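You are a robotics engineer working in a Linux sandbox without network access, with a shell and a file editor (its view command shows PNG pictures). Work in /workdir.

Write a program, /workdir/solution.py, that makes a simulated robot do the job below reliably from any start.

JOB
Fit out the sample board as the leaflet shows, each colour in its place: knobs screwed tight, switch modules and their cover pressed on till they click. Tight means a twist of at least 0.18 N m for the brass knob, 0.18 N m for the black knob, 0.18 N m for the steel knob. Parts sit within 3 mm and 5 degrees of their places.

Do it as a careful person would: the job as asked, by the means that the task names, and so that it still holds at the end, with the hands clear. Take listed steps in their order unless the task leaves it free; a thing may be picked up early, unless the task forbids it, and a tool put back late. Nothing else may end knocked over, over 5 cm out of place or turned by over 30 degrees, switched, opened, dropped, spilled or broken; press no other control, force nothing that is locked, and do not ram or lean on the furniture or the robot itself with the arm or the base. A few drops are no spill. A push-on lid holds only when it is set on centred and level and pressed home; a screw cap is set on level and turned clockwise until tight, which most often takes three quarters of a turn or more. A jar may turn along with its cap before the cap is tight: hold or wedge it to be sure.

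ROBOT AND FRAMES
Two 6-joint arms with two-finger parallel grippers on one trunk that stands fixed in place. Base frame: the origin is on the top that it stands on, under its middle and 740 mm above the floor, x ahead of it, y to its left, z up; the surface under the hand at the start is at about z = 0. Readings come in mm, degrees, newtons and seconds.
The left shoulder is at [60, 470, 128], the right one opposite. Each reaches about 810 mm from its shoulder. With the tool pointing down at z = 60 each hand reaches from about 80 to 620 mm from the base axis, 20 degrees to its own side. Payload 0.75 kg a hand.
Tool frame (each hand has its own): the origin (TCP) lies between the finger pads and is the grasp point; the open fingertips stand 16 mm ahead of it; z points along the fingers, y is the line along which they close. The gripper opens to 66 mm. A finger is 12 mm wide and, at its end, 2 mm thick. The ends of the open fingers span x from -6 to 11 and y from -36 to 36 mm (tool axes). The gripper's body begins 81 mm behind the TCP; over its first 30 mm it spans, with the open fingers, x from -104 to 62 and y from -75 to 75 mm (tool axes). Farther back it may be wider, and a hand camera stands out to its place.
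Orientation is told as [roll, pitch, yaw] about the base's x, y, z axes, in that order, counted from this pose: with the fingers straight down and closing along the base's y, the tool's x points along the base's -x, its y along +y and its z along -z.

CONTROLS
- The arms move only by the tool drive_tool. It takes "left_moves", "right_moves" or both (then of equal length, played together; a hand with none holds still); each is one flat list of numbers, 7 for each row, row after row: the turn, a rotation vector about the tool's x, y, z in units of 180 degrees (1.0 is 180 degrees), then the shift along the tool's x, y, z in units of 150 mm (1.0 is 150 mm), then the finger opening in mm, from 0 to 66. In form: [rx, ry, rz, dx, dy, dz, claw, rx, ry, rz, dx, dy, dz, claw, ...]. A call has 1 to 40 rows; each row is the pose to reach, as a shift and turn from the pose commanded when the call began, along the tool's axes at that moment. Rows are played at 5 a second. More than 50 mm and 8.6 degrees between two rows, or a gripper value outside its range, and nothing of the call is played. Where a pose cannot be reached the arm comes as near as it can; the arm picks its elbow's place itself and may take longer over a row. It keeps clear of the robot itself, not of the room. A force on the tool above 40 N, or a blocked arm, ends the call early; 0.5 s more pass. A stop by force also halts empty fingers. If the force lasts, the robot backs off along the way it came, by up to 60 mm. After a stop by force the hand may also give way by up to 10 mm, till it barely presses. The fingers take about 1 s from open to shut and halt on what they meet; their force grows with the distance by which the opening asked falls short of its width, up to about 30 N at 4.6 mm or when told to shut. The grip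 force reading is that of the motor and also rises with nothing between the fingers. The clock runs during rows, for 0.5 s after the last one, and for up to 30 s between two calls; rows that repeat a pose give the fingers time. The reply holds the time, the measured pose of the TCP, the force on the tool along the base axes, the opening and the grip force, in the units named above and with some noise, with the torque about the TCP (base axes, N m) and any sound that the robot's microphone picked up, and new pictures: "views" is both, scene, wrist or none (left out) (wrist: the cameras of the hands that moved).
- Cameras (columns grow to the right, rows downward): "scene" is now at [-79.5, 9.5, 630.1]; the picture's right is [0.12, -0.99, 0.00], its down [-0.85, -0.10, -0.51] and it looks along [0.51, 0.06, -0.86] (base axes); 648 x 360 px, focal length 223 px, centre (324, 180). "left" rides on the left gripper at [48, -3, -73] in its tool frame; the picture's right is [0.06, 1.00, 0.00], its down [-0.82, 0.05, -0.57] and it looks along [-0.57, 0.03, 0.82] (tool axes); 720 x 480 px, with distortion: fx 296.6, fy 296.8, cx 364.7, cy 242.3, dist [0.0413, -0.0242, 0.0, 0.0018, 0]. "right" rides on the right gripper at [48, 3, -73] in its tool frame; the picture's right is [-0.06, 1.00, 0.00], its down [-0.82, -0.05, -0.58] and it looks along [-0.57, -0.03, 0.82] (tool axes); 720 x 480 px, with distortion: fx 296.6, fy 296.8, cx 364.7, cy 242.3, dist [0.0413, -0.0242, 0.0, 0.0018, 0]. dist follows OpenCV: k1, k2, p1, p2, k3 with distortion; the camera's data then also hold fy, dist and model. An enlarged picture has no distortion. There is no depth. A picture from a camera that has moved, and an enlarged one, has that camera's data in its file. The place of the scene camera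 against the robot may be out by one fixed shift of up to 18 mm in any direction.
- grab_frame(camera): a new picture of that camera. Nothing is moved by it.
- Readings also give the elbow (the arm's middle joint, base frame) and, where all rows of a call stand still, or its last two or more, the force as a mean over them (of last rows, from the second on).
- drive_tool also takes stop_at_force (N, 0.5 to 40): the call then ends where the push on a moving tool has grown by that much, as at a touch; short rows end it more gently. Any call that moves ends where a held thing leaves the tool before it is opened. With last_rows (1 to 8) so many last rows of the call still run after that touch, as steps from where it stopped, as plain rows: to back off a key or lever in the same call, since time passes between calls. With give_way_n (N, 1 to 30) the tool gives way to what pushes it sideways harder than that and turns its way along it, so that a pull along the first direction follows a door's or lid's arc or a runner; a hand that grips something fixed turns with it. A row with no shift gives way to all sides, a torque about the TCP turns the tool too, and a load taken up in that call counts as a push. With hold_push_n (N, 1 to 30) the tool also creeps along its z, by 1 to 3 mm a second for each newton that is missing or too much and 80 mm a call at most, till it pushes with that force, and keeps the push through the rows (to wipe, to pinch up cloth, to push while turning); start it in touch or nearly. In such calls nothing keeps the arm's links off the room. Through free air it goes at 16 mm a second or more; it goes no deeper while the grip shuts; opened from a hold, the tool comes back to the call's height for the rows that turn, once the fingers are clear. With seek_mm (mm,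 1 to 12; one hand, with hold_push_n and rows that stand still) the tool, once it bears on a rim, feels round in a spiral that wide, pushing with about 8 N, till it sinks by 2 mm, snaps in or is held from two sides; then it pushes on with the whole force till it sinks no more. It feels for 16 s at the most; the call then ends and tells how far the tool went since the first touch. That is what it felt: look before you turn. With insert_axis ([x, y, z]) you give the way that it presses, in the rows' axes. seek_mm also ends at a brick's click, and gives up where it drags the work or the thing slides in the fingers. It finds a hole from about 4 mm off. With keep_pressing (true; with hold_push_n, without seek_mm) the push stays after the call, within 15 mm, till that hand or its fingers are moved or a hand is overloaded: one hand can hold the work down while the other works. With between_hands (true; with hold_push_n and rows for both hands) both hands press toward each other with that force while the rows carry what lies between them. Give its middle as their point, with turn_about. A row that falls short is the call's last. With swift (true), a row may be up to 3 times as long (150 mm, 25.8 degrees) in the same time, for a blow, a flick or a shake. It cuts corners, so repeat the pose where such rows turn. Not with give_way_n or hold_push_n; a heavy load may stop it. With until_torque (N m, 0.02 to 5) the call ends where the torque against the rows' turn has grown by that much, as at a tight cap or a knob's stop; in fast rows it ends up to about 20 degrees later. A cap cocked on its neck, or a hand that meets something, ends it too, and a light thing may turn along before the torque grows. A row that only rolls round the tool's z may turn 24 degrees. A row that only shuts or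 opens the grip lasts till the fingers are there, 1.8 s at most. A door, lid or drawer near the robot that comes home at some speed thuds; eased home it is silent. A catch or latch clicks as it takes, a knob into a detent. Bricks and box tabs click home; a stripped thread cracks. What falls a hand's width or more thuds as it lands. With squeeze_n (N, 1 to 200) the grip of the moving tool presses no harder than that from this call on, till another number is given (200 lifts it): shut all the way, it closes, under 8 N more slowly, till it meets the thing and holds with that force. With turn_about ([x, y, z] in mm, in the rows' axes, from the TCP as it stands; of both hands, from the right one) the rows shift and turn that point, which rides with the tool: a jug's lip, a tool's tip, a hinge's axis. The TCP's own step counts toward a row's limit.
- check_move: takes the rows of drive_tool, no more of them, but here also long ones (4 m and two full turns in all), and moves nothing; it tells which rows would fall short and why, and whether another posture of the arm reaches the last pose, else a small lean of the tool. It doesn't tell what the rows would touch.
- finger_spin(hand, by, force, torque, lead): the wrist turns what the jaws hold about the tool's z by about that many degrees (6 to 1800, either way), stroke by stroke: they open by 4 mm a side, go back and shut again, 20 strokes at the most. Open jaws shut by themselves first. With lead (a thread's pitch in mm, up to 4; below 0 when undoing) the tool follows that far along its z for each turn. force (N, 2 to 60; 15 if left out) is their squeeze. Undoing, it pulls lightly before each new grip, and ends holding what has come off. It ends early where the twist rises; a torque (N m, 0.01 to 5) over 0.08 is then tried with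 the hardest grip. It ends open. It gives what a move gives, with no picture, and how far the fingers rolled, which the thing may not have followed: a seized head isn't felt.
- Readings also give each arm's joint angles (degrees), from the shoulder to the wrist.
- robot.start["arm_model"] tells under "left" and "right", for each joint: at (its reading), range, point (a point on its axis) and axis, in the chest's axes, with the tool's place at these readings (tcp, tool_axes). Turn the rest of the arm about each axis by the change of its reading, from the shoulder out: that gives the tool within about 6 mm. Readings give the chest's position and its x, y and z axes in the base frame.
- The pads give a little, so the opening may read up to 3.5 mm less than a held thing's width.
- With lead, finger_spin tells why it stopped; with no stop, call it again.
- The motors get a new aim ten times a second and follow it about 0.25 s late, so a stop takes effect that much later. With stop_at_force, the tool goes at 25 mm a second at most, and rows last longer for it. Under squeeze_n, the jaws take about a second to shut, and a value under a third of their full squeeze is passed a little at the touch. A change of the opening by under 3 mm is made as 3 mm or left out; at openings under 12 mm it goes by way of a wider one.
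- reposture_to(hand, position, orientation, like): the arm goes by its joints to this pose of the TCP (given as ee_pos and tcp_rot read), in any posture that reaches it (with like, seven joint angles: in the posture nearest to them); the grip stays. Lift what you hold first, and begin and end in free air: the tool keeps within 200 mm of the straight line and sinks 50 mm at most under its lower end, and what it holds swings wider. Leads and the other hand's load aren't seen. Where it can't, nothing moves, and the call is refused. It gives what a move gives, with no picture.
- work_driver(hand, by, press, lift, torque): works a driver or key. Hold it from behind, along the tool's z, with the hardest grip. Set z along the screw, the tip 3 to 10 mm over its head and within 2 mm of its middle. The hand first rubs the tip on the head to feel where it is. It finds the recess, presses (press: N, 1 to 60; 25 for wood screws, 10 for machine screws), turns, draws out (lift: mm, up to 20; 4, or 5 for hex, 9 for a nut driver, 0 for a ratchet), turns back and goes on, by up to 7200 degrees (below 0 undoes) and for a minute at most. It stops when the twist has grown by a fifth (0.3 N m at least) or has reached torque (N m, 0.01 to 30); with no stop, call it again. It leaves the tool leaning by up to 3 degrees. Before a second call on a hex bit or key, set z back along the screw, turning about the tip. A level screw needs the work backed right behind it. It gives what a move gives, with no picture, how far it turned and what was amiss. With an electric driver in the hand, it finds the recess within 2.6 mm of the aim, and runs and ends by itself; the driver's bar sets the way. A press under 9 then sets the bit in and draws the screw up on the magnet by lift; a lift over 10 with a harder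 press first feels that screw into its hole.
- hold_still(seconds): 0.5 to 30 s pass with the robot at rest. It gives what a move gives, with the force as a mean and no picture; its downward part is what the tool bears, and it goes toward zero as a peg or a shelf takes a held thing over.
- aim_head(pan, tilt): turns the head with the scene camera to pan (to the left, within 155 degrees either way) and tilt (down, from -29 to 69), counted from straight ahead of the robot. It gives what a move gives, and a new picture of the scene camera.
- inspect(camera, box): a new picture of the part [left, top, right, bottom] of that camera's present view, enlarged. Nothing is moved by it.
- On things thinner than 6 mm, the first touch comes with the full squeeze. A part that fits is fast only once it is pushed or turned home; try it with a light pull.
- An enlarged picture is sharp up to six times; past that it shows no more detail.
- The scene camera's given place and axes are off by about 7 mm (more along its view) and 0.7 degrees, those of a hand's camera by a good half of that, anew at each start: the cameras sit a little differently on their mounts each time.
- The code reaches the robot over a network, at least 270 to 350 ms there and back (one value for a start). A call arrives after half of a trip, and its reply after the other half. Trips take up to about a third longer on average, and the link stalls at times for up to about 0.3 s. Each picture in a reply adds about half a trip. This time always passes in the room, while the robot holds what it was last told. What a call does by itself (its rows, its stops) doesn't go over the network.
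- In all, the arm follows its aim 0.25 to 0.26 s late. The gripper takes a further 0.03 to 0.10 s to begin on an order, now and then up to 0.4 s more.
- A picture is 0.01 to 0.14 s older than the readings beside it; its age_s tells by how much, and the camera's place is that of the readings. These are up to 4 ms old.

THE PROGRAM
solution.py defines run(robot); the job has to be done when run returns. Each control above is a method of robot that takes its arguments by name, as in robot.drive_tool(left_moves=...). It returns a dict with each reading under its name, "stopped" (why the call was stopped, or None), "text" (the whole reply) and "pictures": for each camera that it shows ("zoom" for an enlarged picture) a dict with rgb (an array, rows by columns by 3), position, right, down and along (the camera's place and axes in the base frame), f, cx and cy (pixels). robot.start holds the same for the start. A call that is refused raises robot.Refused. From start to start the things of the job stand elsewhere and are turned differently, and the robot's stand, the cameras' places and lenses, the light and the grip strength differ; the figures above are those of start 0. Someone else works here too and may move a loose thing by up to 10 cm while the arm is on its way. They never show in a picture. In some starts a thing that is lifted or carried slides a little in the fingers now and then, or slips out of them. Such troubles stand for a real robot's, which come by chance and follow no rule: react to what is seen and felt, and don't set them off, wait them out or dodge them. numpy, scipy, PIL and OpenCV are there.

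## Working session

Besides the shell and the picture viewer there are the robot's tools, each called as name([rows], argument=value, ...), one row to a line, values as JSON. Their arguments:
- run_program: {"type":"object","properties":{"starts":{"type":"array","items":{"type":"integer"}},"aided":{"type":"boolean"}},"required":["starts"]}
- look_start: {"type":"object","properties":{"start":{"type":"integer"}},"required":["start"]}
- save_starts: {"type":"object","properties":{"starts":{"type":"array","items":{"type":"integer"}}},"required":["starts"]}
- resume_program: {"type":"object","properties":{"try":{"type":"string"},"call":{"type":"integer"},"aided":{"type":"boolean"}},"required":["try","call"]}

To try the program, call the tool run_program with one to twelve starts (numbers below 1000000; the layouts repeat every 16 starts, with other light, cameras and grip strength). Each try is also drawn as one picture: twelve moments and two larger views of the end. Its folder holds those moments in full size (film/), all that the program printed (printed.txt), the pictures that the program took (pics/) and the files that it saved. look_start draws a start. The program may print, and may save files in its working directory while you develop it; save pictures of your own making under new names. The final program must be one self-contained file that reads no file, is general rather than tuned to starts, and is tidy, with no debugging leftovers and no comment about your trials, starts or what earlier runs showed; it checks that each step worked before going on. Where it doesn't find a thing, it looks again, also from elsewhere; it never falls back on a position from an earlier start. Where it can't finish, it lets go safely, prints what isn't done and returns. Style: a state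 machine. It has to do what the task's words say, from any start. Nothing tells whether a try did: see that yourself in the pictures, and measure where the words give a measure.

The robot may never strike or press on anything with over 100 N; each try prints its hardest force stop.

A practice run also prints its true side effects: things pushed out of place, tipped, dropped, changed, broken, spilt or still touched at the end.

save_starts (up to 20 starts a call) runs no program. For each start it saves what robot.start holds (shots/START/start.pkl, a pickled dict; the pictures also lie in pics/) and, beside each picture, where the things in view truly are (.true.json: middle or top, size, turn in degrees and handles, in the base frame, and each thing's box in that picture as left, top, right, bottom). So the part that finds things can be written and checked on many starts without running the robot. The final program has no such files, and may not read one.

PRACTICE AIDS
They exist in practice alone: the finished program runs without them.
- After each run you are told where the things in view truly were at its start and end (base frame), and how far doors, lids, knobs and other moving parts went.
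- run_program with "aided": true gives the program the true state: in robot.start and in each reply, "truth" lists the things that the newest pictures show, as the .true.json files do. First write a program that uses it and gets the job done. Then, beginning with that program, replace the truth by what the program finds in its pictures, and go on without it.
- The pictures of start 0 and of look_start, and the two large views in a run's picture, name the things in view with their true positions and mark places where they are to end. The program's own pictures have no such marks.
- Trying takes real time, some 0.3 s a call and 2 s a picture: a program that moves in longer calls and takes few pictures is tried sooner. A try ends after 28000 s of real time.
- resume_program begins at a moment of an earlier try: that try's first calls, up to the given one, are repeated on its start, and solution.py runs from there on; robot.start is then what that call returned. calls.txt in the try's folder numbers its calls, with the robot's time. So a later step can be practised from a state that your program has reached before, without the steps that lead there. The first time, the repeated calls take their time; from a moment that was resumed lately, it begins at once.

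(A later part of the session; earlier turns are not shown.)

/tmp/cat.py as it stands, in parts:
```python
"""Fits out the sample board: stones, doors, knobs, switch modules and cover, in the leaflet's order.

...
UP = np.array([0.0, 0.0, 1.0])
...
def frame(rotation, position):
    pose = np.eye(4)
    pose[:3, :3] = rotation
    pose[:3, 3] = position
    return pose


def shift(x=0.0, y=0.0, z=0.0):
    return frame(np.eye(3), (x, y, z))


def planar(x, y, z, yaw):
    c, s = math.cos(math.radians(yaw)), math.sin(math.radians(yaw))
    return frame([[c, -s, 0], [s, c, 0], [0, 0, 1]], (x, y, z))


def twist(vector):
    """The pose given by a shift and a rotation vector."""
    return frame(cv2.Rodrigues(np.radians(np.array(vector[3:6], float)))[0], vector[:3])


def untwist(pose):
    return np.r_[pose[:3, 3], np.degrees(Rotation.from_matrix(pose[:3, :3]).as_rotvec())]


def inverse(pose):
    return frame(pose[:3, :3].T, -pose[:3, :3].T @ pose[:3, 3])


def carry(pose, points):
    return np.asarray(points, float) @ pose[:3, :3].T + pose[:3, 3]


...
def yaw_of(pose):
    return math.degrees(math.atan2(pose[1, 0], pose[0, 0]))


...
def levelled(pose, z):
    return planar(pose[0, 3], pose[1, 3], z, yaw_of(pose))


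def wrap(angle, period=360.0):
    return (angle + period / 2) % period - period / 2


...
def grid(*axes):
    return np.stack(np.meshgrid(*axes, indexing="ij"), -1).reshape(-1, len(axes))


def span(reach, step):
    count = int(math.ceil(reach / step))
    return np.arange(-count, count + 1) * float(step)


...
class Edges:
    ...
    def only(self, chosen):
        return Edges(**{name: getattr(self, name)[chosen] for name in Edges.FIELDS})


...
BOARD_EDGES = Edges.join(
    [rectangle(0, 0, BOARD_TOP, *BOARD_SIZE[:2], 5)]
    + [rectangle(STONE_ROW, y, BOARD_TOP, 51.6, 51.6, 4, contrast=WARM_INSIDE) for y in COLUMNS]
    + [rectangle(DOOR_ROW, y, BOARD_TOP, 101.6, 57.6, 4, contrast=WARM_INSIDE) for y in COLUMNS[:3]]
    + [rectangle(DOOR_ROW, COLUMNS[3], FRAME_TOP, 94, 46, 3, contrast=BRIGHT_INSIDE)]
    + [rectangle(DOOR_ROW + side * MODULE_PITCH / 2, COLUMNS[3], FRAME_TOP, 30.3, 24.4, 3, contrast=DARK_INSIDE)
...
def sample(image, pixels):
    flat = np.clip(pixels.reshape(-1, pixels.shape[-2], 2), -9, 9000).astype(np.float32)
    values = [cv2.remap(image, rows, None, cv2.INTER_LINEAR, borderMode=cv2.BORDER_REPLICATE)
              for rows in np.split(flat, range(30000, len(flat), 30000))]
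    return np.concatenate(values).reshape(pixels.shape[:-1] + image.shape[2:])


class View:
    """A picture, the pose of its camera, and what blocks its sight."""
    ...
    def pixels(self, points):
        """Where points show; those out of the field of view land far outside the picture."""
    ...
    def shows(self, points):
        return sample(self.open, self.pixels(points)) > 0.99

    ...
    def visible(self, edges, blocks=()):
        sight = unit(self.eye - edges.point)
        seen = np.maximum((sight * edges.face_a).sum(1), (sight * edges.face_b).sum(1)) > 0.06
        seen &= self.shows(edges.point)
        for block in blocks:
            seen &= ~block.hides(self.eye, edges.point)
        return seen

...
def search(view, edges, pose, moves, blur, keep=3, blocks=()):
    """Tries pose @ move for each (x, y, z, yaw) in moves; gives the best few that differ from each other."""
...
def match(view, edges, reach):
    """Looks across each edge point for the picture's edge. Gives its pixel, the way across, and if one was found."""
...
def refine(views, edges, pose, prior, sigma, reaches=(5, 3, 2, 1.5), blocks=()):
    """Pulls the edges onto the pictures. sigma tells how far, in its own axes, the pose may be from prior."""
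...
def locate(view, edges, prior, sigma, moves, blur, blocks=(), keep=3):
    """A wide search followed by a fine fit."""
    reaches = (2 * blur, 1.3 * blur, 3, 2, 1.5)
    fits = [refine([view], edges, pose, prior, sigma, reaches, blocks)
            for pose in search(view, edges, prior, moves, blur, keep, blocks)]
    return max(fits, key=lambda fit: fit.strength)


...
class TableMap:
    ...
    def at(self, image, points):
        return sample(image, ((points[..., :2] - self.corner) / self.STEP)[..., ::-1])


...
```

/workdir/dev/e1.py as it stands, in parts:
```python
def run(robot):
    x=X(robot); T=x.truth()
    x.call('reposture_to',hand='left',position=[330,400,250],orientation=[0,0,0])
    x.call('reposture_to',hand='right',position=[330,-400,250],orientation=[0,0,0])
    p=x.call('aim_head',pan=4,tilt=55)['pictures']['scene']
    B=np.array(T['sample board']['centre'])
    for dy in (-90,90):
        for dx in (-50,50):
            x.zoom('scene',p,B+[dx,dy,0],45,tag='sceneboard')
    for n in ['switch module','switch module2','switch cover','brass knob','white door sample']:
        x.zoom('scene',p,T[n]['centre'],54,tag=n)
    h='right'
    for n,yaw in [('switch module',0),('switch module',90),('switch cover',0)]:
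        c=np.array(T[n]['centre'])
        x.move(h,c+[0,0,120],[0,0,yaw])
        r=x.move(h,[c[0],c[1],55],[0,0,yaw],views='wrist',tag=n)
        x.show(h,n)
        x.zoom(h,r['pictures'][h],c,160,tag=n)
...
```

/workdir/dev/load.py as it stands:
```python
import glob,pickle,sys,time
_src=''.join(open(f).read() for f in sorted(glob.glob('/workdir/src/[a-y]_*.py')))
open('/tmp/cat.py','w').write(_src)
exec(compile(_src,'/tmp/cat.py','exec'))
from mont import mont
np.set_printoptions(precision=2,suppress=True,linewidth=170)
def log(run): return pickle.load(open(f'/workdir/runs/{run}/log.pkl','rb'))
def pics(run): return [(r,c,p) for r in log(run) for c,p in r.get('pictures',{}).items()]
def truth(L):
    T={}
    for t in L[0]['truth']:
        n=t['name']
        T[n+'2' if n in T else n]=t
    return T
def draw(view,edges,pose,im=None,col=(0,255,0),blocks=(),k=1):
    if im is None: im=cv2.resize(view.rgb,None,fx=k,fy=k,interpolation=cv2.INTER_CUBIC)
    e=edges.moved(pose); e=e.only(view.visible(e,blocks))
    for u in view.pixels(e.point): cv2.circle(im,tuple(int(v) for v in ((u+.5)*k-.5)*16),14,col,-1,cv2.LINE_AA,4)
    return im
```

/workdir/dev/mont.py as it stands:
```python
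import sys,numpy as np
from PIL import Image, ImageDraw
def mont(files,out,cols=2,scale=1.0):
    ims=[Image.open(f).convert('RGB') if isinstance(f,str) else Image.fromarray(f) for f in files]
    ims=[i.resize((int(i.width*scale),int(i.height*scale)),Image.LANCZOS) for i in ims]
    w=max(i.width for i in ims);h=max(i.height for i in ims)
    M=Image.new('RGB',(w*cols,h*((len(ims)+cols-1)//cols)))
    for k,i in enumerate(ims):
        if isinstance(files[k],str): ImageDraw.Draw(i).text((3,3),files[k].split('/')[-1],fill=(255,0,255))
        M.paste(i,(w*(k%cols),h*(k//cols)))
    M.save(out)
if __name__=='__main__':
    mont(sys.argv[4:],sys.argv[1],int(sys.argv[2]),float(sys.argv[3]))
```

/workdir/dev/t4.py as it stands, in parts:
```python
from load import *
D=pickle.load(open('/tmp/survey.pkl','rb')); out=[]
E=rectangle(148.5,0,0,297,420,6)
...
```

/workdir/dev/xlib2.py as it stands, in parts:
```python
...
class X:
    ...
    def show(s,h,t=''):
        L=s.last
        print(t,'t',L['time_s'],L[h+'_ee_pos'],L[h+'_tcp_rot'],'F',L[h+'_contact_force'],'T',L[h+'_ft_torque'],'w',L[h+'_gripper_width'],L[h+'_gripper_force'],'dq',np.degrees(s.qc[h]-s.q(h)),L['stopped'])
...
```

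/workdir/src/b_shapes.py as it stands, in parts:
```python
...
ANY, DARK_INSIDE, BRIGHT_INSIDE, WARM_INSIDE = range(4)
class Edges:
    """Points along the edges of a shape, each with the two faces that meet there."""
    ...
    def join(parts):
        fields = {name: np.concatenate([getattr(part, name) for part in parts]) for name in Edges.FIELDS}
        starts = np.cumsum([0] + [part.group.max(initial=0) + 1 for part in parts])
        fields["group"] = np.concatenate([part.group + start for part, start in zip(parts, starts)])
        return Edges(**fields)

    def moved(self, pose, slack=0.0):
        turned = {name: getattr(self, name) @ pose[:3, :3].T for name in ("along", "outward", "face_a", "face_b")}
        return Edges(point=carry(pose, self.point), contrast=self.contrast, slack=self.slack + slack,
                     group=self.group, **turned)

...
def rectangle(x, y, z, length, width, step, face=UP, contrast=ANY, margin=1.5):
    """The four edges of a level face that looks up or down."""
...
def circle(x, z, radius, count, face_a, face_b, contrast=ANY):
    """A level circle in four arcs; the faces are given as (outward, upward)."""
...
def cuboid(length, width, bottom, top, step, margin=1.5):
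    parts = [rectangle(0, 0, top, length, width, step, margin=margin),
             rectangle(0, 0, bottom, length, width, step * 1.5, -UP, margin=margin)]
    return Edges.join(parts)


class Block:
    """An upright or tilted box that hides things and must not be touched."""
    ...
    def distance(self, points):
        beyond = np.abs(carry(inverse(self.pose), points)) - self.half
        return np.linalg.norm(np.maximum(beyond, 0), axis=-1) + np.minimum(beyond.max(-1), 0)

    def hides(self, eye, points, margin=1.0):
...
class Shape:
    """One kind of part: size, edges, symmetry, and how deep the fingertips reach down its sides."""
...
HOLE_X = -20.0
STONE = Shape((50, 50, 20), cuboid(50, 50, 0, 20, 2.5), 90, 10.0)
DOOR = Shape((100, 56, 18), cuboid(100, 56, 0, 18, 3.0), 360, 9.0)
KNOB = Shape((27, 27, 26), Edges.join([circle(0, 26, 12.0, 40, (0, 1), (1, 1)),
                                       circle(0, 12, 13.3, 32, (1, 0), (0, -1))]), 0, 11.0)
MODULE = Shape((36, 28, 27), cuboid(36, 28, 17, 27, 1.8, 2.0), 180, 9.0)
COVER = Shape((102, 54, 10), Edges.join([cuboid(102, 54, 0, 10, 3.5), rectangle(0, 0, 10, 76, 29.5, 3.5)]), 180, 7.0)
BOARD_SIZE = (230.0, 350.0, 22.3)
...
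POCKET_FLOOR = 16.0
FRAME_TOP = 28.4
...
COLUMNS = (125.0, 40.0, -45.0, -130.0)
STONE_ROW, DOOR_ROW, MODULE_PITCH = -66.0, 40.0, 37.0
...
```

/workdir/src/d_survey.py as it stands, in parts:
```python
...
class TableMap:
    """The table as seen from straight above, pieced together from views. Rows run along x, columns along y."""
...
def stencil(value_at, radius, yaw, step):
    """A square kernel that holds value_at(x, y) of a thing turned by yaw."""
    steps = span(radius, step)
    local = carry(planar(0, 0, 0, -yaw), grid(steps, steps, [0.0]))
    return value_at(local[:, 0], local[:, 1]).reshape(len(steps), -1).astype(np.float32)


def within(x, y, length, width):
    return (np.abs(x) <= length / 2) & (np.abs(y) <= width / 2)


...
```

View /tmp/a.png

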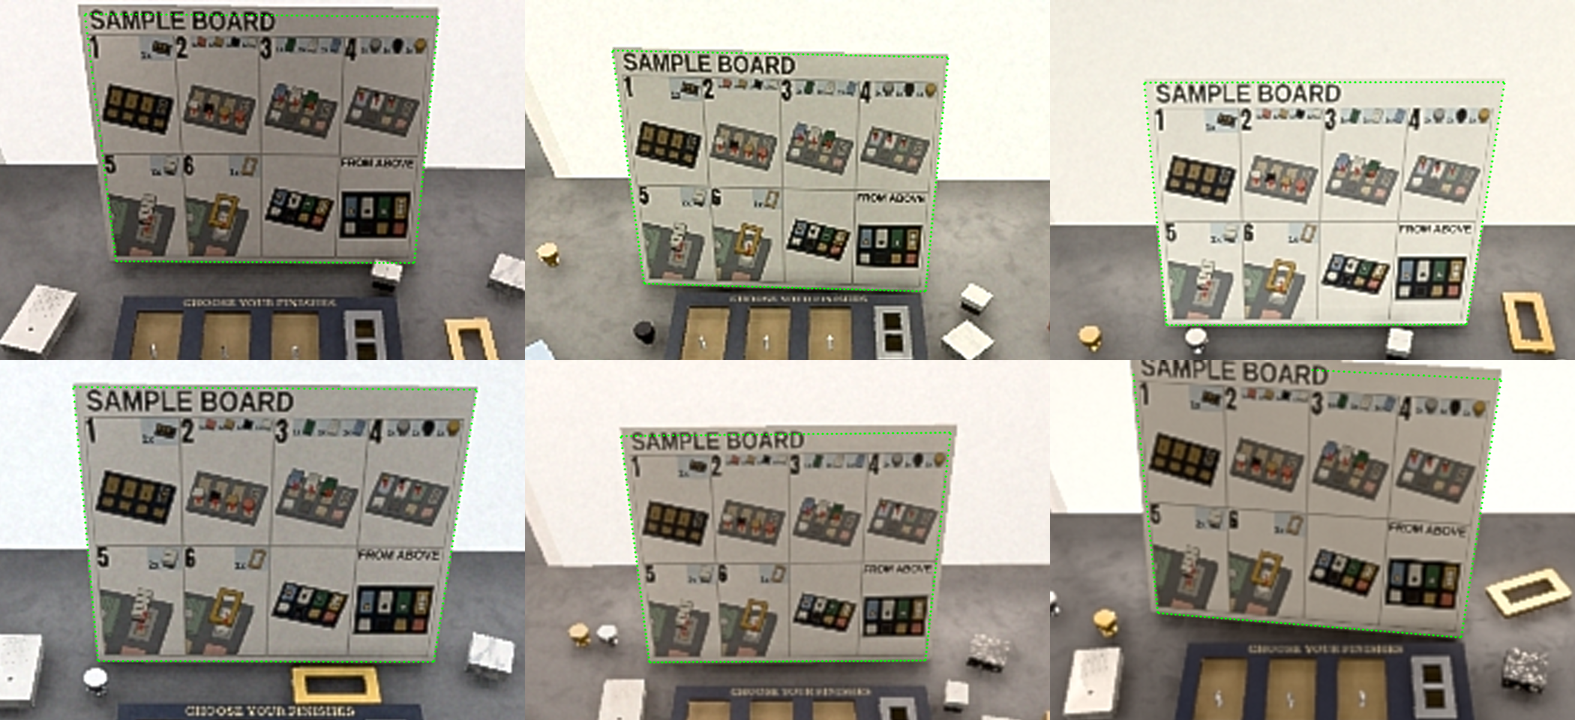

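```bash
cd /workdir/src; python3 - <<'E'
s=open('b_shapes.py').read()
s=s.replace('''DOOR = Shape((100, 56, 18), cuboid(100, 56, 0, 18, 3.0), 360, 9.0)''','''DOOR = Shape((100, 56, 18), Edges.join([cuboid(100, 56, 0, 18, 3.0),
                                        circle(HOLE_X, 18, 3.3, 16, (0, 1), (0, 1), DARK_INSIDE)]), 360, 9.0)''')
s=s.rstrip('\n')+'''

LEAFLET_FACE = twist([0, 0, 1, 0, -60, 0])
LEAFLET_EDGES = rectangle(152, 0, 0, 304, 420, 8).moved(LEAFLET_FACE)
SHOULDERS = {"left": np.array([60.0, 470.0]), "right": np.array([60.0, -470.0])}
POLE = np.array([20.0, 0.0])


def board_block(board):
    return Block(board, BOARD_SIZE)


def leaflet_blocks(leaflet):
    """The leaning sheet and its stand; the leaflet's frame is in the middle of its front foot."""
    if leaflet is None:
        return []
    return [Block(leaflet @ LEAFLET_FACE @ shift(152, 0, -60), (306, 420, 60)),
            Block(leaflet @ shift(135), (120, 420, 130))]


'''
open('b_shapes.py','w').write(s)
E
cat >> d_survey.py <<'E'
def find_leaflet(views, last):
    sigma = [30, 30, 2, 0.3, 0.7, 5]
    if last is not None:
        fit = refine(views[:1], LEAFLET_EDGES, last, last, sigma, (3, 2, 1.5))
        if fit.support > 0.55:
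            return levelled(fit.pose, 0)
    poses = search(views[0], LEAFLET_EDGES, shift(520), grid(span(200, 7), span(210, 7), [0], span(15, 3)), 1.3, 6)
    fit = max((refine(views[:1], LEAFLET_EDGES, pose, pose, sigma, (4, 3, 2, 1.5)) for pose in poses),
              key=lambda found: found.strength)
    return levelled(fit.pose, 0) if fit.support > 0.45 else last


def ramp(value, zero, one):
    return np.clip((value - zero) / (one - zero), 0, 1)


def colour_maps(tone):
    """How well each spot of a table map answers to each finish, from 0 to 1."""
    light, red, blue = np.moveaxis(tone, 2, 0)
    grey = ramp(np.abs(red), 0.11, 0.06) * ramp(np.abs(blue + 0.015), 0.11, 0.07)
    yellow = ramp(-blue, 0.06, 0.14) * ramp(red, -0.07, -0.01) * ramp(red + blue, 0.09, 0.03)
    dx, dy = cv2.Sobel(light, cv2.CV_32F, 1, 0) / 8, cv2.Sobel(light, cv2.CV_32F, 0, 1) / 8
    xx, yy, xy = (cv2.GaussianBlur(product, (0, 0), 1.6) for product in (dx * dx, dy * dy, dx * dy))
    grain = np.sqrt(np.maximum((xx + yy) / 2 - np.hypot((xx - yy) / 2, xy), 0))
    maps = {
        "white": grey * ramp(light, 0.15, 0.38),
        "speckled": grey * ramp(grain, 0.012, 0.03) * ramp(cv2.GaussianBlur(light, (0, 0), 1.6), 0.5, 0.3),
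        "tan": yellow * ramp(light, 0.0, 0.15),
        "gold": yellow,
        "pink": ramp(red, 0.11, 0.18) * ramp(red + blue, 0.0, 0.06) * ramp(light, -0.1, 0.1),
        "blue": ramp(blue - red, 0.06, 0.12) * ramp(light, 0.05, 0.2),
        "green": ramp(-red, 0.06, 0.12) * ramp(-blue, 0.0, 0.05) * ramp(light, -0.5, -0.25),
        "black": ramp(-light, 0.25, 0.55),
    }
    return {name: image.astype(np.float32) for name, image in maps.items()}


def face_pattern(shape):
    """Positive on a part's top face, negative on a band around it."""
    def value_at(x, y):
        def inside(margin):
            if shape is KNOB:
                return np.hypot(x, y) <= 12.5 + margin
            solid = within(x, y, *(shape.size[:2] + 2 * margin))
            return solid & ~within(x, y, 76 - 2 * margin, 29 - 2 * margin) if shape is COVER else solid
        face, band = inside(-1.5), inside(10) & ~inside(2.5)
        return face / face.sum() - band / band.sum()
    return value_at


class Sighting:
    def __init__(self, part, pose, score):
        self.part, self.pose, self.score = part, pose, score


def candidates(table, likeness, shape, allowed, count, floor=0.0):
    """The best few places on a table map for a shape of some finish that lies at the height floor."""
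    radius = math.hypot(*shape.size[:2]) / 2 + 14
    yaws = np.arange(0, min(shape.period, 180) or 1, 7.5)
    scores = np.stack([cv2.filter2D(likeness, -1, stencil(face_pattern(shape), radius, yaw, table.STEP))
                       for yaw in yaws])
    score, eye, found = scores.max(0) * allowed, table.views[0].eye, []
    while len(found) < count and score.max() > 0.2:
        row, column = np.unravel_index(score.argmax(), score.shape)
        spot = table.points[row, column]
        top = eye + (spot - eye) * (eye[2] - floor - shape.height) / (eye[2] - spot[2])
        found.append((planar(top[0], top[1], floor, yaws[scores[:, row, column].argmax()]), score.max()))
        score[np.linalg.norm(table.points - spot, axis=2) < 0.8 * shape.size[1]] = 0
    return found


def face_hole(views, pose):
    """Turns a door's pose by half a turn if its hole is at the other end."""
    def darkness(door):
        middle = grid(span(1.5, 1), span(1.5, 1), [18.0]) + [HOLE_X, 0, 0]
        around = circle(HOLE_X, 18, 7.5, 16, (0, 1), (0, 1)).point
        seeing = [view for view in views if view.shows(carry(door, around)).all()]
        if not seeing:
            return 0.1
        view = max(seeing, key=lambda one: one.focal[0])
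        inner, outer = (sample(view.smooth, view.pixels(carry(door, points))).mean(1) for points in (middle, around))
        return 1 - inner.min() / max(np.median(outer), 1)
    return max((pose, pose @ planar(0, 0, 0, 180)), key=darkness)


def free_table(table, board, leaflet):
    """Where on a table map a loose part may show."""
    flat = table.points[..., :2]
    allowed = table.valid & (np.linalg.norm(flat - POLE, axis=2) > 62)
    for shoulder in SHOULDERS.values():
        allowed &= np.linalg.norm(flat - shoulder, axis=2) > 125
        allowed &= ~((flat[..., 0] < 70) & (np.abs(flat[..., 1] - 1.1 * shoulder[1]) < 130))
    allowed &= ~((flat[..., 0] < 20) & (np.abs(flat[..., 1]) < 50))
    for block in leaflet_blocks(leaflet):
        allowed &= ~block.hides(table.views[0].eye, table.points.reshape(-1, 3), 0).reshape(allowed.shape)
    return allowed & (board_block(board).distance(table.points) > 5)


def sight_parts(table, parts, allowed, floor=0.0):
    """Shares the best matches out among the parts, so that no two claim the same thing."""
    maps, views, offers, cache = colour_maps(table.tone), table.views[1:] or table.views, [], {}
    for part in parts:
        key = part.finish, part.shape
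        if key not in cache:
            cache[key] = []
            for pose, score in candidates(table, maps[part.finish], part.shape, allowed, 4, floor):
                sigma = [4, 4, 0.7, 0.3, 0.3, 6]
                fit = refine(views, part.shape.edges, pose, pose, sigma, (4, 3, 2, 1.5))
                cache[key].append((levelled(fit.pose, floor), score + 0.5 * fit.strength))
        offers += [Sighting(part, pose, score) for pose, score in cache[key]]
    taken = {}
    for offer in sorted(offers, key=lambda one: -one.score):
        middle = offer.pose[:3, 3] + 5 * UP
        if offer.score > 0.6 and offer.part not in taken and all(
                Block(other.pose, other.part.shape.size).distance(middle) > 9
                and Block(offer.pose, offer.part.shape.size).distance(other.pose[:3, 3] + 5 * UP) > 9
                for other in taken.values()):
            if offer.part.shape is DOOR:
                offer.pose = face_hole(views, offer.pose)
            taken[offer.part] = offer
    return taken


E
cat > e_parts.py <<'E'
# ---------------------------------------------------------------------------------------------
# The parts
# ---------------------------------------------------------------------------------------------

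class Part:
    """A part, its place in the board's frame, and what is known of where it is."""

    def __init__(self, name, shape, finish, x, y, z):
        self.name, self.shape, self.finish = name, shape, finish
        self.place = shift(x, y, z)
        self.pose = None
        self.placed = False
        self.done = False
        self.failures = 0


def parts_in_order():
    """The parts in the order of the leaflet's steps, each with its place."""
    stones = zip(("marble", "granite", "limestone", "terrazzo"), ("white", "speckled", "tan", "pink"), COLUMNS)
    knobs = zip(("brass", "black", "steel"), ("gold", "black", "white"), COLUMNS)
    return ([Part(f"{name} sample", STONE, finish, STONE_ROW, y, POCKET_FLOOR) for name, finish, y in stones]
            + [Part(f"{finish} door", DOOR, finish, DOOR_ROW, y, POCKET_FLOOR)
               for finish, y in zip(("blue", "white", "green"), COLUMNS)]
            + [Part(f"{name} knob", KNOB, finish, DOOR_ROW + HOLE_X, y, POCKET_FLOOR + DOOR.height)
               for name, finish, y in knobs]
            + [Part(f"{name} switch module", MODULE, "white", DOOR_ROW + side * MODULE_PITCH / 2, COLUMNS[3],
                    FRAME_TOP - 17) for name, side in (("far", 1), ("near", -1))]
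            + [Part("switch cover", COVER, "gold", DOOR_ROW, COLUMNS[3], FRAME_TOP)])


E
cat > /workdir/dev/t5.py <<'E'
from load import *
D=pickle.load(open('/tmp/survey.pkl','rb')); out=[]
for run,V,T in D:
    V=[View(p,P) for p,P in V]; t=T['leaflet']; Lf=planar(*t['centre'][:2],0,t['yaw']+90)@shift(-97); t0=time.time()
    B=planar(*T['sample board']['centre'][:2],0,0)
    lf=find_leaflet(V,None); t1=time.time()
    m=TableMap(V); parts=parts_in_order()
    S=sight_parts(m,parts,free_table(m,B,lf)); o=[]
    for p in parts:
        if p not in S: o.append(p.name+' MISSING'); continue
        c=[t for n,t in T.items() if p.name.replace('far ','').replace('near ','') in n]; P=S[p].pose
        t=min(c,key=lambda t:np.hypot(*(P[:2,3]-t['centre'][:2]))); d=np.hypot(*(P[:2,3]-t['centre'][:2])); a=wrap(yaw_of(P)-t['yaw']-90,p.shape.period or 1)
        o.append(f"{S[p].score:.1f}"+(f"[{p.name} {d:.0f} {a:.0f}]" if d>3.5 or abs(a)>3 else ''))
    print(run,untwist(inverse(Lf)@lf)[[0,1,5]].round(),' '.join(o),round(t1-t0,1),round(time.time()-t1,1))
E
cd /workdir/dev; python3 t5.py
```

```text
009_start16 [ 0.  0. -0.] 1.5[marble sample 5 1] 0.7[granite sample 6 -10] 1.5 1.4[terrazzo sample 6 -0] 1.4 1.4 1.4 1.1 1.1 1.4 1.5[far switch module 5 -0] 1.5[near switch module 4 0] 1.3[switch cover 4 -0] 0.4 2.8
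009_start17 [ 1. -0.  0.] 1.4 0.7[granite sample 8 -14] 1.5 1.4[terrazzo sample 4 -0] 1.5 1.5 1.3 1.0[brass knob 1073 -0] 1.1[black knob 4 0] 1.4 1.5 1.5[near switch module 5 -1] 1.1 0.3 2.9
009_start18 [-0.  0. -0.] 1.4[marble sample 4 0] 0.7[granite sample 9 -7] 1.5 1.4[terrazzo sample 4 0] 1.4 1.4 1.4 1.1[brass knob 4 -0] 1.2 1.3 1.5[far switch module 5 -0] 1.4[near switch module 9 0] 1.3[switch cover 5 -1] 0.4 3.1
009_start19 [ 1.  0. -0.] 1.4[marble sample 5 0] 0.8 1.5 1.4[terrazzo sample 4 0] 1.5 1.5 1.4 1.2 1.2 1.4 1.5[far switch module 4 -0] 1.4 1.2 0.4 3.1
009_start20 [ 2.  0. -0.] 1.5 1.0[granite sample 5 -1] 1.4[limestone sample 4 -0] 1.5 1.4 1.5 1.3 1.1[brass knob 5 -0] 1.1 1.3[steel knob 4 -0] 1.5[far switch module 4 -0] 1.5[near switch module 4 0] 1.1[switch cover 4 -0] 0.3 3.0
009_start21 [-1.  1. -1.] 1.5[marble sample 6 -0] 1.0[granite sample 4 0] 1.5 1.4 1.4 1.5 1.4 1.1[brass knob 4 -0] 1.1[black knob 695 -0] 1.4[steel knob 5 -0] 1.5[far switch module 6 1] 1.4 switch cover MISSING 0.4 3.1
009_start22 [ 0.  0. -0.] 1.5 0.8[granite sample 5 1] 1.4[limestone sample 6 -0] 1.5 1.4 1.4 1.3 1.1 1.1[black knob 4 0] 1.4 1.5[far switch module 7 -0] 1.5[near switch module 7 -0] 1.3 0.3 3.1
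009_start23 [ 1. -0.  0.] 1.5 0.9[granite sample 4 0] 1.5 1.5 1.4 1.4 1.2 1.1 1.0[black knob 439 0] 1.3 1.4[far switch module 5 -0] 1.4 1.0[switch cover 5 0] 0.3 3.2
005_start1 [ 0. -0.  0.] 1.5 0.8[granite sample 6 -12] 1.5 1.5[terrazzo sample 4 -0] 1.5 1.5 1.4 1.1[brass knob 5 -0] 1.1 1.3 1.5 1.5[near switch module 5 -1] 1.3 0.4 3.1
005_start4 [-1.  0. -0.] 1.4 0.9[granite sample 5 -0] 1.5 1.4 1.4 1.4 1.3[green door 4 -0] 1.1[brass knob 6 -0] 1.1 1.4[steel knob 6 -0] 1.4[far switch module 4 -0] 1.4[near switch module 5 1] 1.1[switch cover 4 -0] 0.3 3.0
005_start9 [-1. -0. -0.] 1.5 0.7[granite sample 8 -3] 1.4[limestone sample 5 0] 1.4[terrazzo sample 6 0] 1.4 1.4[white door 4 -0] 1.3[green door 4 -0] 1.1 1.1[black knob 5 0] 1.4 1.4[far switch module 7 -1] 1.3[near switch module 5 0] 1.3 0.3 3.0
005_start15 [-0.  1. -0.] 1.5[marble sample 5 0] 0.7[granite sample 13 -3] 1.5 1.5 1.5 1.4[white door 4 0] 1.4 1.2 0.8[black knob 386 -0] 1.4 1.5[far switch module 4 0] 1.4[near switch module 5 -0] 1.2[switch cover 13 -1] 0.3 3.1
```

```bash
cd /workdir/dev; cat > t6.py <<'E'
from load import *
D=pickle.load(open('/tmp/survey.pkl','rb')); out=[]
for k,name,fin,sh in [(0,'granite sample','speckled',STONE),(11,'granite sample','speckled',STONE),(5,'granite sample','speckled',STONE),(5,'switch cover','gold',COVER),(11,'switch cover','gold',COVER),(2,'switch module2','white',MODULE),(5,'black knob','black',KNOB),(1,'brass knob','gold',KNOB)]:
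    run,V,T=D[k]; V=[View(p,P) for p,P in V]; t=T[name]; P=planar(*t['centre'][:2],0,t['yaw']+90)
    m=TableMap(V); mp=colour_maps(m.tone)[fin]
    v=max([v for v in V if v.shows(P[None,:3,3])[0]],key=lambda v:v.focal[0]); u=(v.pixels(P[:3,3]+[0,0,10])*3).astype(int)+200
    im=np.pad(draw(v,sh.edges,P,k=3),((200,200),(200,200),(0,0)))[u[1]-130:u[1]+130,u[0]-170:u[0]+170]
    g=m.at(mp,carry(shift(*P[:3,3]),grid(-span(65,.5),-span(85,.5),[0])).reshape(261,341,3))
    out+=[im,np.dstack([(g*255).astype(np.uint8)]*3)]
mont(out,'/tmp/a.png',4,1)
E
python3 t6.py
```

```text
(no output)
```

View /tmp/a.png

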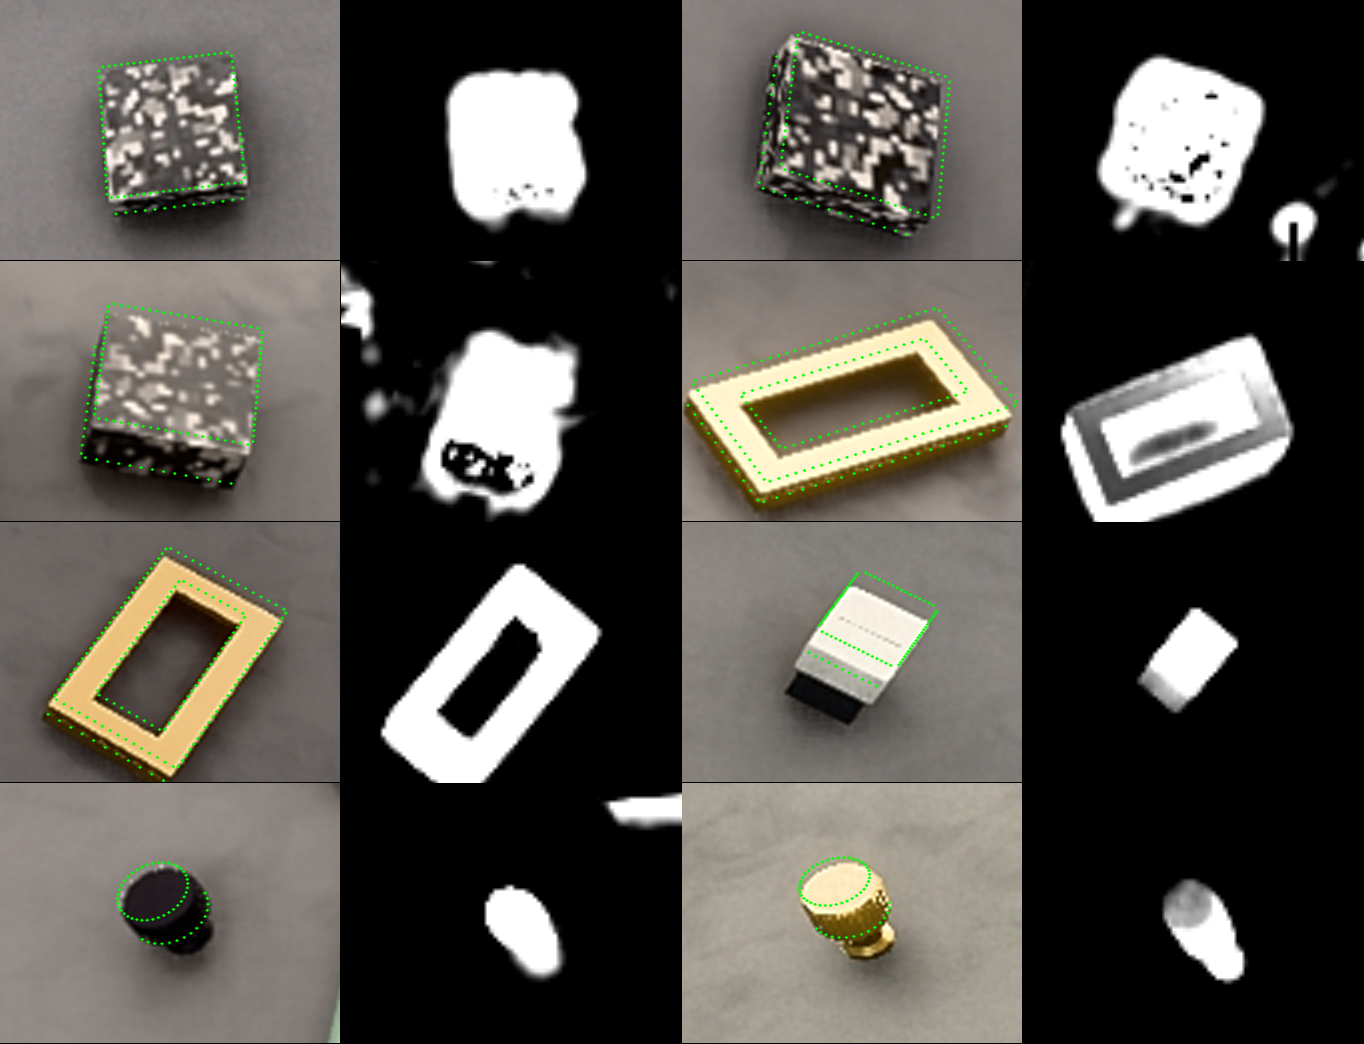

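```bash
cd /workdir/dev; cat > t7.py <<'E'
from load import *
D=pickle.load(open('/tmp/survey.pkl','rb')); out=[]
SH={'marble':STONE,'limestone':STONE,'terrazzo':STONE,'door':DOOR,'module':MODULE,'cover':COVER}
for run,V,T in D:
    V=[View(p,P) for p,P in V]; A=[];Bq=[]
    for n,t in T.items():
        sh=[s for k,s in SH.items() if k in n]
        if not sh: continue
        sh=sh[0]; P=planar(*t['centre'][:2],0,t['yaw']+90)
        v=max([v for v in V if v.shows(P[None,:3,3])[0]],key=lambda v:v.focal[0])
        f=locate(v,sh.edges,P,[10,10,.01,.01,.01,1],grid(span(10,1),span(10,1),[0],[0]),1.2)
        A.append(np.r_[P[:2,3],sh.height]); Bq.append(np.r_[f.pose[:2,3],sh.height])
    A=np.array(A);Bq=np.array(Bq); e=V[0].eye
    def res(x): 
        U=View(dict(rgb=np.zeros((9,9,3)),f=700*(1+x[6]),cx=0,cy=0),frame(twist(x).T[:3,:3].T@V[0].pose[:3,:3],e+x[:3])); W=View(dict(rgb=np.zeros((9,9,3)),f=700,cx=0,cy=0),V[0].pose)
        return (U.pixels(A)-W.pixels(Bq)).ravel()
    o=least_squares(lambda x:res(np.r_[x,0]),np.zeros(6),loss='soft_l1'); o2=least_squares(res,np.zeros(7),loss='soft_l1')
    print(run,o.x,o.fun.std().round(2),'|',o2.x[6].round(4),o2.fun.std().round(2))
E
python3 t7.py
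```

```text
009_start16 [-1.19  1.51  3.82 -0.16 -0.07  0.02] 0.25 | 0.0014 0.25
009_start17 [-3.38  2.04  2.11 -0.15 -0.28 -0.03] 0.16 | 0.0054 0.15
009_start18 [-2.89  2.82  2.29 -0.2  -0.29 -0.03] 0.36 | -0.008 0.34
009_start19 [-0.76  1.86  3.58 -0.17 -0.05  0.03] 0.17 | 0.0032 0.15
009_start20 [-0.84  1.22  3.59 -0.14 -0.06  0.05] 0.27 | 0.0064 0.25
009_start21 [-1.12  3.46  3.19 -0.28 -0.09 -0.04] 0.28 | 0.0005 0.28
009_start22 [-3.06  2.66  1.43 -0.23 -0.3  -0.01] 0.24 | -0.0033 0.23
009_start23 [-2.43  2.24  1.83 -0.19 -0.21 -0.01] 0.25 | 0.0023 0.24
005_start1 [-3.62  2.28  1.98 -0.18 -0.31 -0.02] 0.14 | 0.0035 0.14
005_start4 [-2.11  0.03  2.69 -0.02 -0.2   0.02] 0.29 | 0.0078 0.27
005_start9 [-0.76  0.75  3.53 -0.1  -0.08  0.05] 0.26 | -0.0002 0.26
005_start15 [-1.63  1.53  4.16 -0.14 -0.09  0.03] 0.25 | 0.0071 0.18
```

```bash
cd /workdir/dev; cat > t8.py <<'E'
from load import *
D=pickle.load(open('/tmp/survey.pkl','rb')); out=[]
SH={'marble':STONE,'limestone':STONE,'terrazzo':STONE,'door':DOOR,'module':MODULE,'cover':COVER}
R={}
for run,V,T in D:
    V=[View(p,P) for p,P in V]; A=[];Bq=[]
    for n,t in T.items():
        sh=[s for k,s in SH.items() if k in n]
        if not sh: continue
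        sh=sh[0]; P=planar(*t['centre'][:2],0,t['yaw']+90)
        v=max([v for v in V if v.shows(P[None,:3,3])[0]],key=lambda v:v.focal[0])
        f=locate(v,sh.edges,P,[10,10,.01,.01,.01,1],grid(span(10,1),span(10,1),[0],[0]),1.2)
        A.append(np.r_[P[:2,3],sh.height]); Bq.append(np.r_[f.pose[:2,3],sh.height])
    A=np.array(A);Bq=np.array(Bq); e=V[0].eye; P0=V[0].pose
    cam=lambda x:frame(twist(x)[:3,:3]@P0[:3,:3],e+x[:3])
    mk=lambda P:View(dict(rgb=np.zeros((9,9,3)),f=700,cx=0,cy=0),P)
    o=least_squares(lambda x:(mk(cam(x)).pixels(A)-mk(P0).pixels(Bq)).ravel(),np.zeros(6),loss='soft_l1')
    B=planar(*T['sample board']['centre'][:2],0,0); E=BOARD_EDGES.moved(B)
    for v in V[1:]:
        v.pose=cam(o.x); e2=E.only(v.visible(E))
        if not len(e2.point): continue
        at,ac,ok,st=match(v,e2,2.5); u=v.pixels(e2.point)
        d=((at-u)*ac).sum(1)/((v.pixels(e2.point+e2.outward)-u)*ac).sum(1)
        for g in np.unique(e2.group):
            if (ok&(e2.group==g)).sum()>3: R.setdefault(g,[]).append(np.median(d[ok&(e2.group==g)]))
for k in range(11): print(k,BOARD_EDGES.point[BOARD_EDGES.group//4==k].mean(0),np.array([np.median(R[4*k+j]) for j in range(4)]),np.array([np.std(R[4*k+j]) for j in range(4)]))
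E
python3 t8.py
```

```text
0 [ 0.   0.  22.3] [-1.27 -2.27  1.33  0.96] [1.5  0.34 0.31 0.32]
1 [-66.  125.   22.3] [ 1.9  -1.46  1.04 -0.09] [0.56 0.32 0.27 0.38]
2 [-66.   40.   22.3] [ 1.83 -1.59  0.67  0.23] [0.6  0.36 0.33 0.29]
3 [-66.  -45.   22.3] [ 1.9  -1.51  0.45  0.58] [0.7  0.35 0.4  0.29]
4 [ -66.  -130.    22.3] [ 2.02 -1.51 -0.08  0.95] [0.6  0.39 0.37 0.31]
5 [ 40.  125.   22.3] [ 2.78 -2.15  1.04 -0.1 ] [0.59 0.43 0.27 0.33]
6 [40.  40.  22.3] [ 2.85 -2.15  0.82  0.26] [0.59 0.43 0.31 0.3 ]
7 [ 40.  -45.   22.3] [ 3.06 -2.25  0.59  0.55] [0.64 0.4  0.36 0.25]
8 [  40.  -130.    28.4] [ 3.86 -2.72 -0.35  1.15] [0.55 1.25 0.38 0.33]
9 [  21.5 -130.    28.4] [ 3.31 -3.03 -0.76  0.83] [0.36 0.49 0.38 0.31]
10 [  58.5 -130.    28.4] [ 3.54 -3.59 -0.74  0.84] [1.4  0.47 0.34 0.3 ]
```

```bash
cd /workdir/dev; python3 - <<'E'
from load import *
T=truth(log('009_start16'))
for n in ('sample board','brass knob','switch module','switch cover','blue door sample'): print(T[n])
E
sed -i 's/^BOARD_SIZE = .*/BOARD_SIZE = (230.0, 350.0, 25.0)/; s/^POCKET_FLOOR = .*/POCKET_FLOOR = 19.0/; s/^FRAME_TOP = .*/FRAME_TOP = 31.5/' ../src/b_shapes.py; python3 t8.py
```

```text
{'name': 'sample board', 'centre': [360.0, 35.0, 23.0], 'size': [350.0, 230.0, 45.0], 'yaw': -90.0, 'tilt': 0, 'foot_top_z': [0.0, 45.0]}
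{'name': 'brass knob', 'centre': [253.0, 399.0, 13.0], 'size': [27.0, 27.0, 26.0], 'yaw': -167.0, 'tilt': 0, 'foot_top_z': [0.0, 26.0]}
{'name': 'switch module', 'centre': [289.0, -298.0, 14.0], 'size': [28.0, 36.0, 27.0], 'yaw': 3.0, 'tilt': 0, 'foot_top_z': [0.0, 27.0]}
{'name': 'switch cover', 'centre': [403.0, -233.0, 5.0], 'size': [54.0, 102.0, 10.0], 'yaw': 92.0, 'tilt': 0, 'foot_top_z': [0.0, 10.0]}
{'name': 'blue door sample', 'centre': [130.0, 283.0, 9.0], 'size': [56.0, 100.0, 18.0], 'yaw': 103.0, 'tilt': 0, 'foot_top_z': [0.0, 18.0]}
0 [ 0.  0. 25.] [ 1.35 -0.88  0.58  0.21] [1.51 0.2  0.16 0.19]
1 [-66. 125.  25.] [0.28 0.02 0.46 0.19] [0.57 0.27 0.22 0.25]
2 [-66.  40.  25.] [ 0.21 -0.08  0.41  0.19] [0.62 0.27 0.26 0.23]
3 [-66. -45.  25.] [ 0.16 -0.05  0.38  0.27] [0.72 0.31 0.32 0.21]
4 [ -66. -130.   25.] [ 0.21 -0.05  0.2   0.24] [0.56 0.31 0.28 0.17]
5 [ 40. 125.  25.] [ 0.53 -0.41  0.37  0.23] [0.59 0.32 0.22 0.19]
6 [40. 40. 25.] [ 0.55 -0.32  0.49  0.27] [0.56 0.26 0.26 0.21]
7 [ 40. -45.  25.] [ 0.73 -0.45  0.58  0.22] [0.59 0.26 0.27 0.19]
8 [  40.  -130.    31.5] [ 1.34 -0.63  0.2   0.29] [0.37 0.35 0.19 0.17]
9 [  21.5 -130.    31.5] [ 1.05 -0.91 -0.14  0.17] [0.22 0.28 0.2  0.15]
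10 [  58.5 -130.    31.5] [ 1.09 -1.17 -0.18  0.2 ] [0.19 0.29 0.18 0.13]
```

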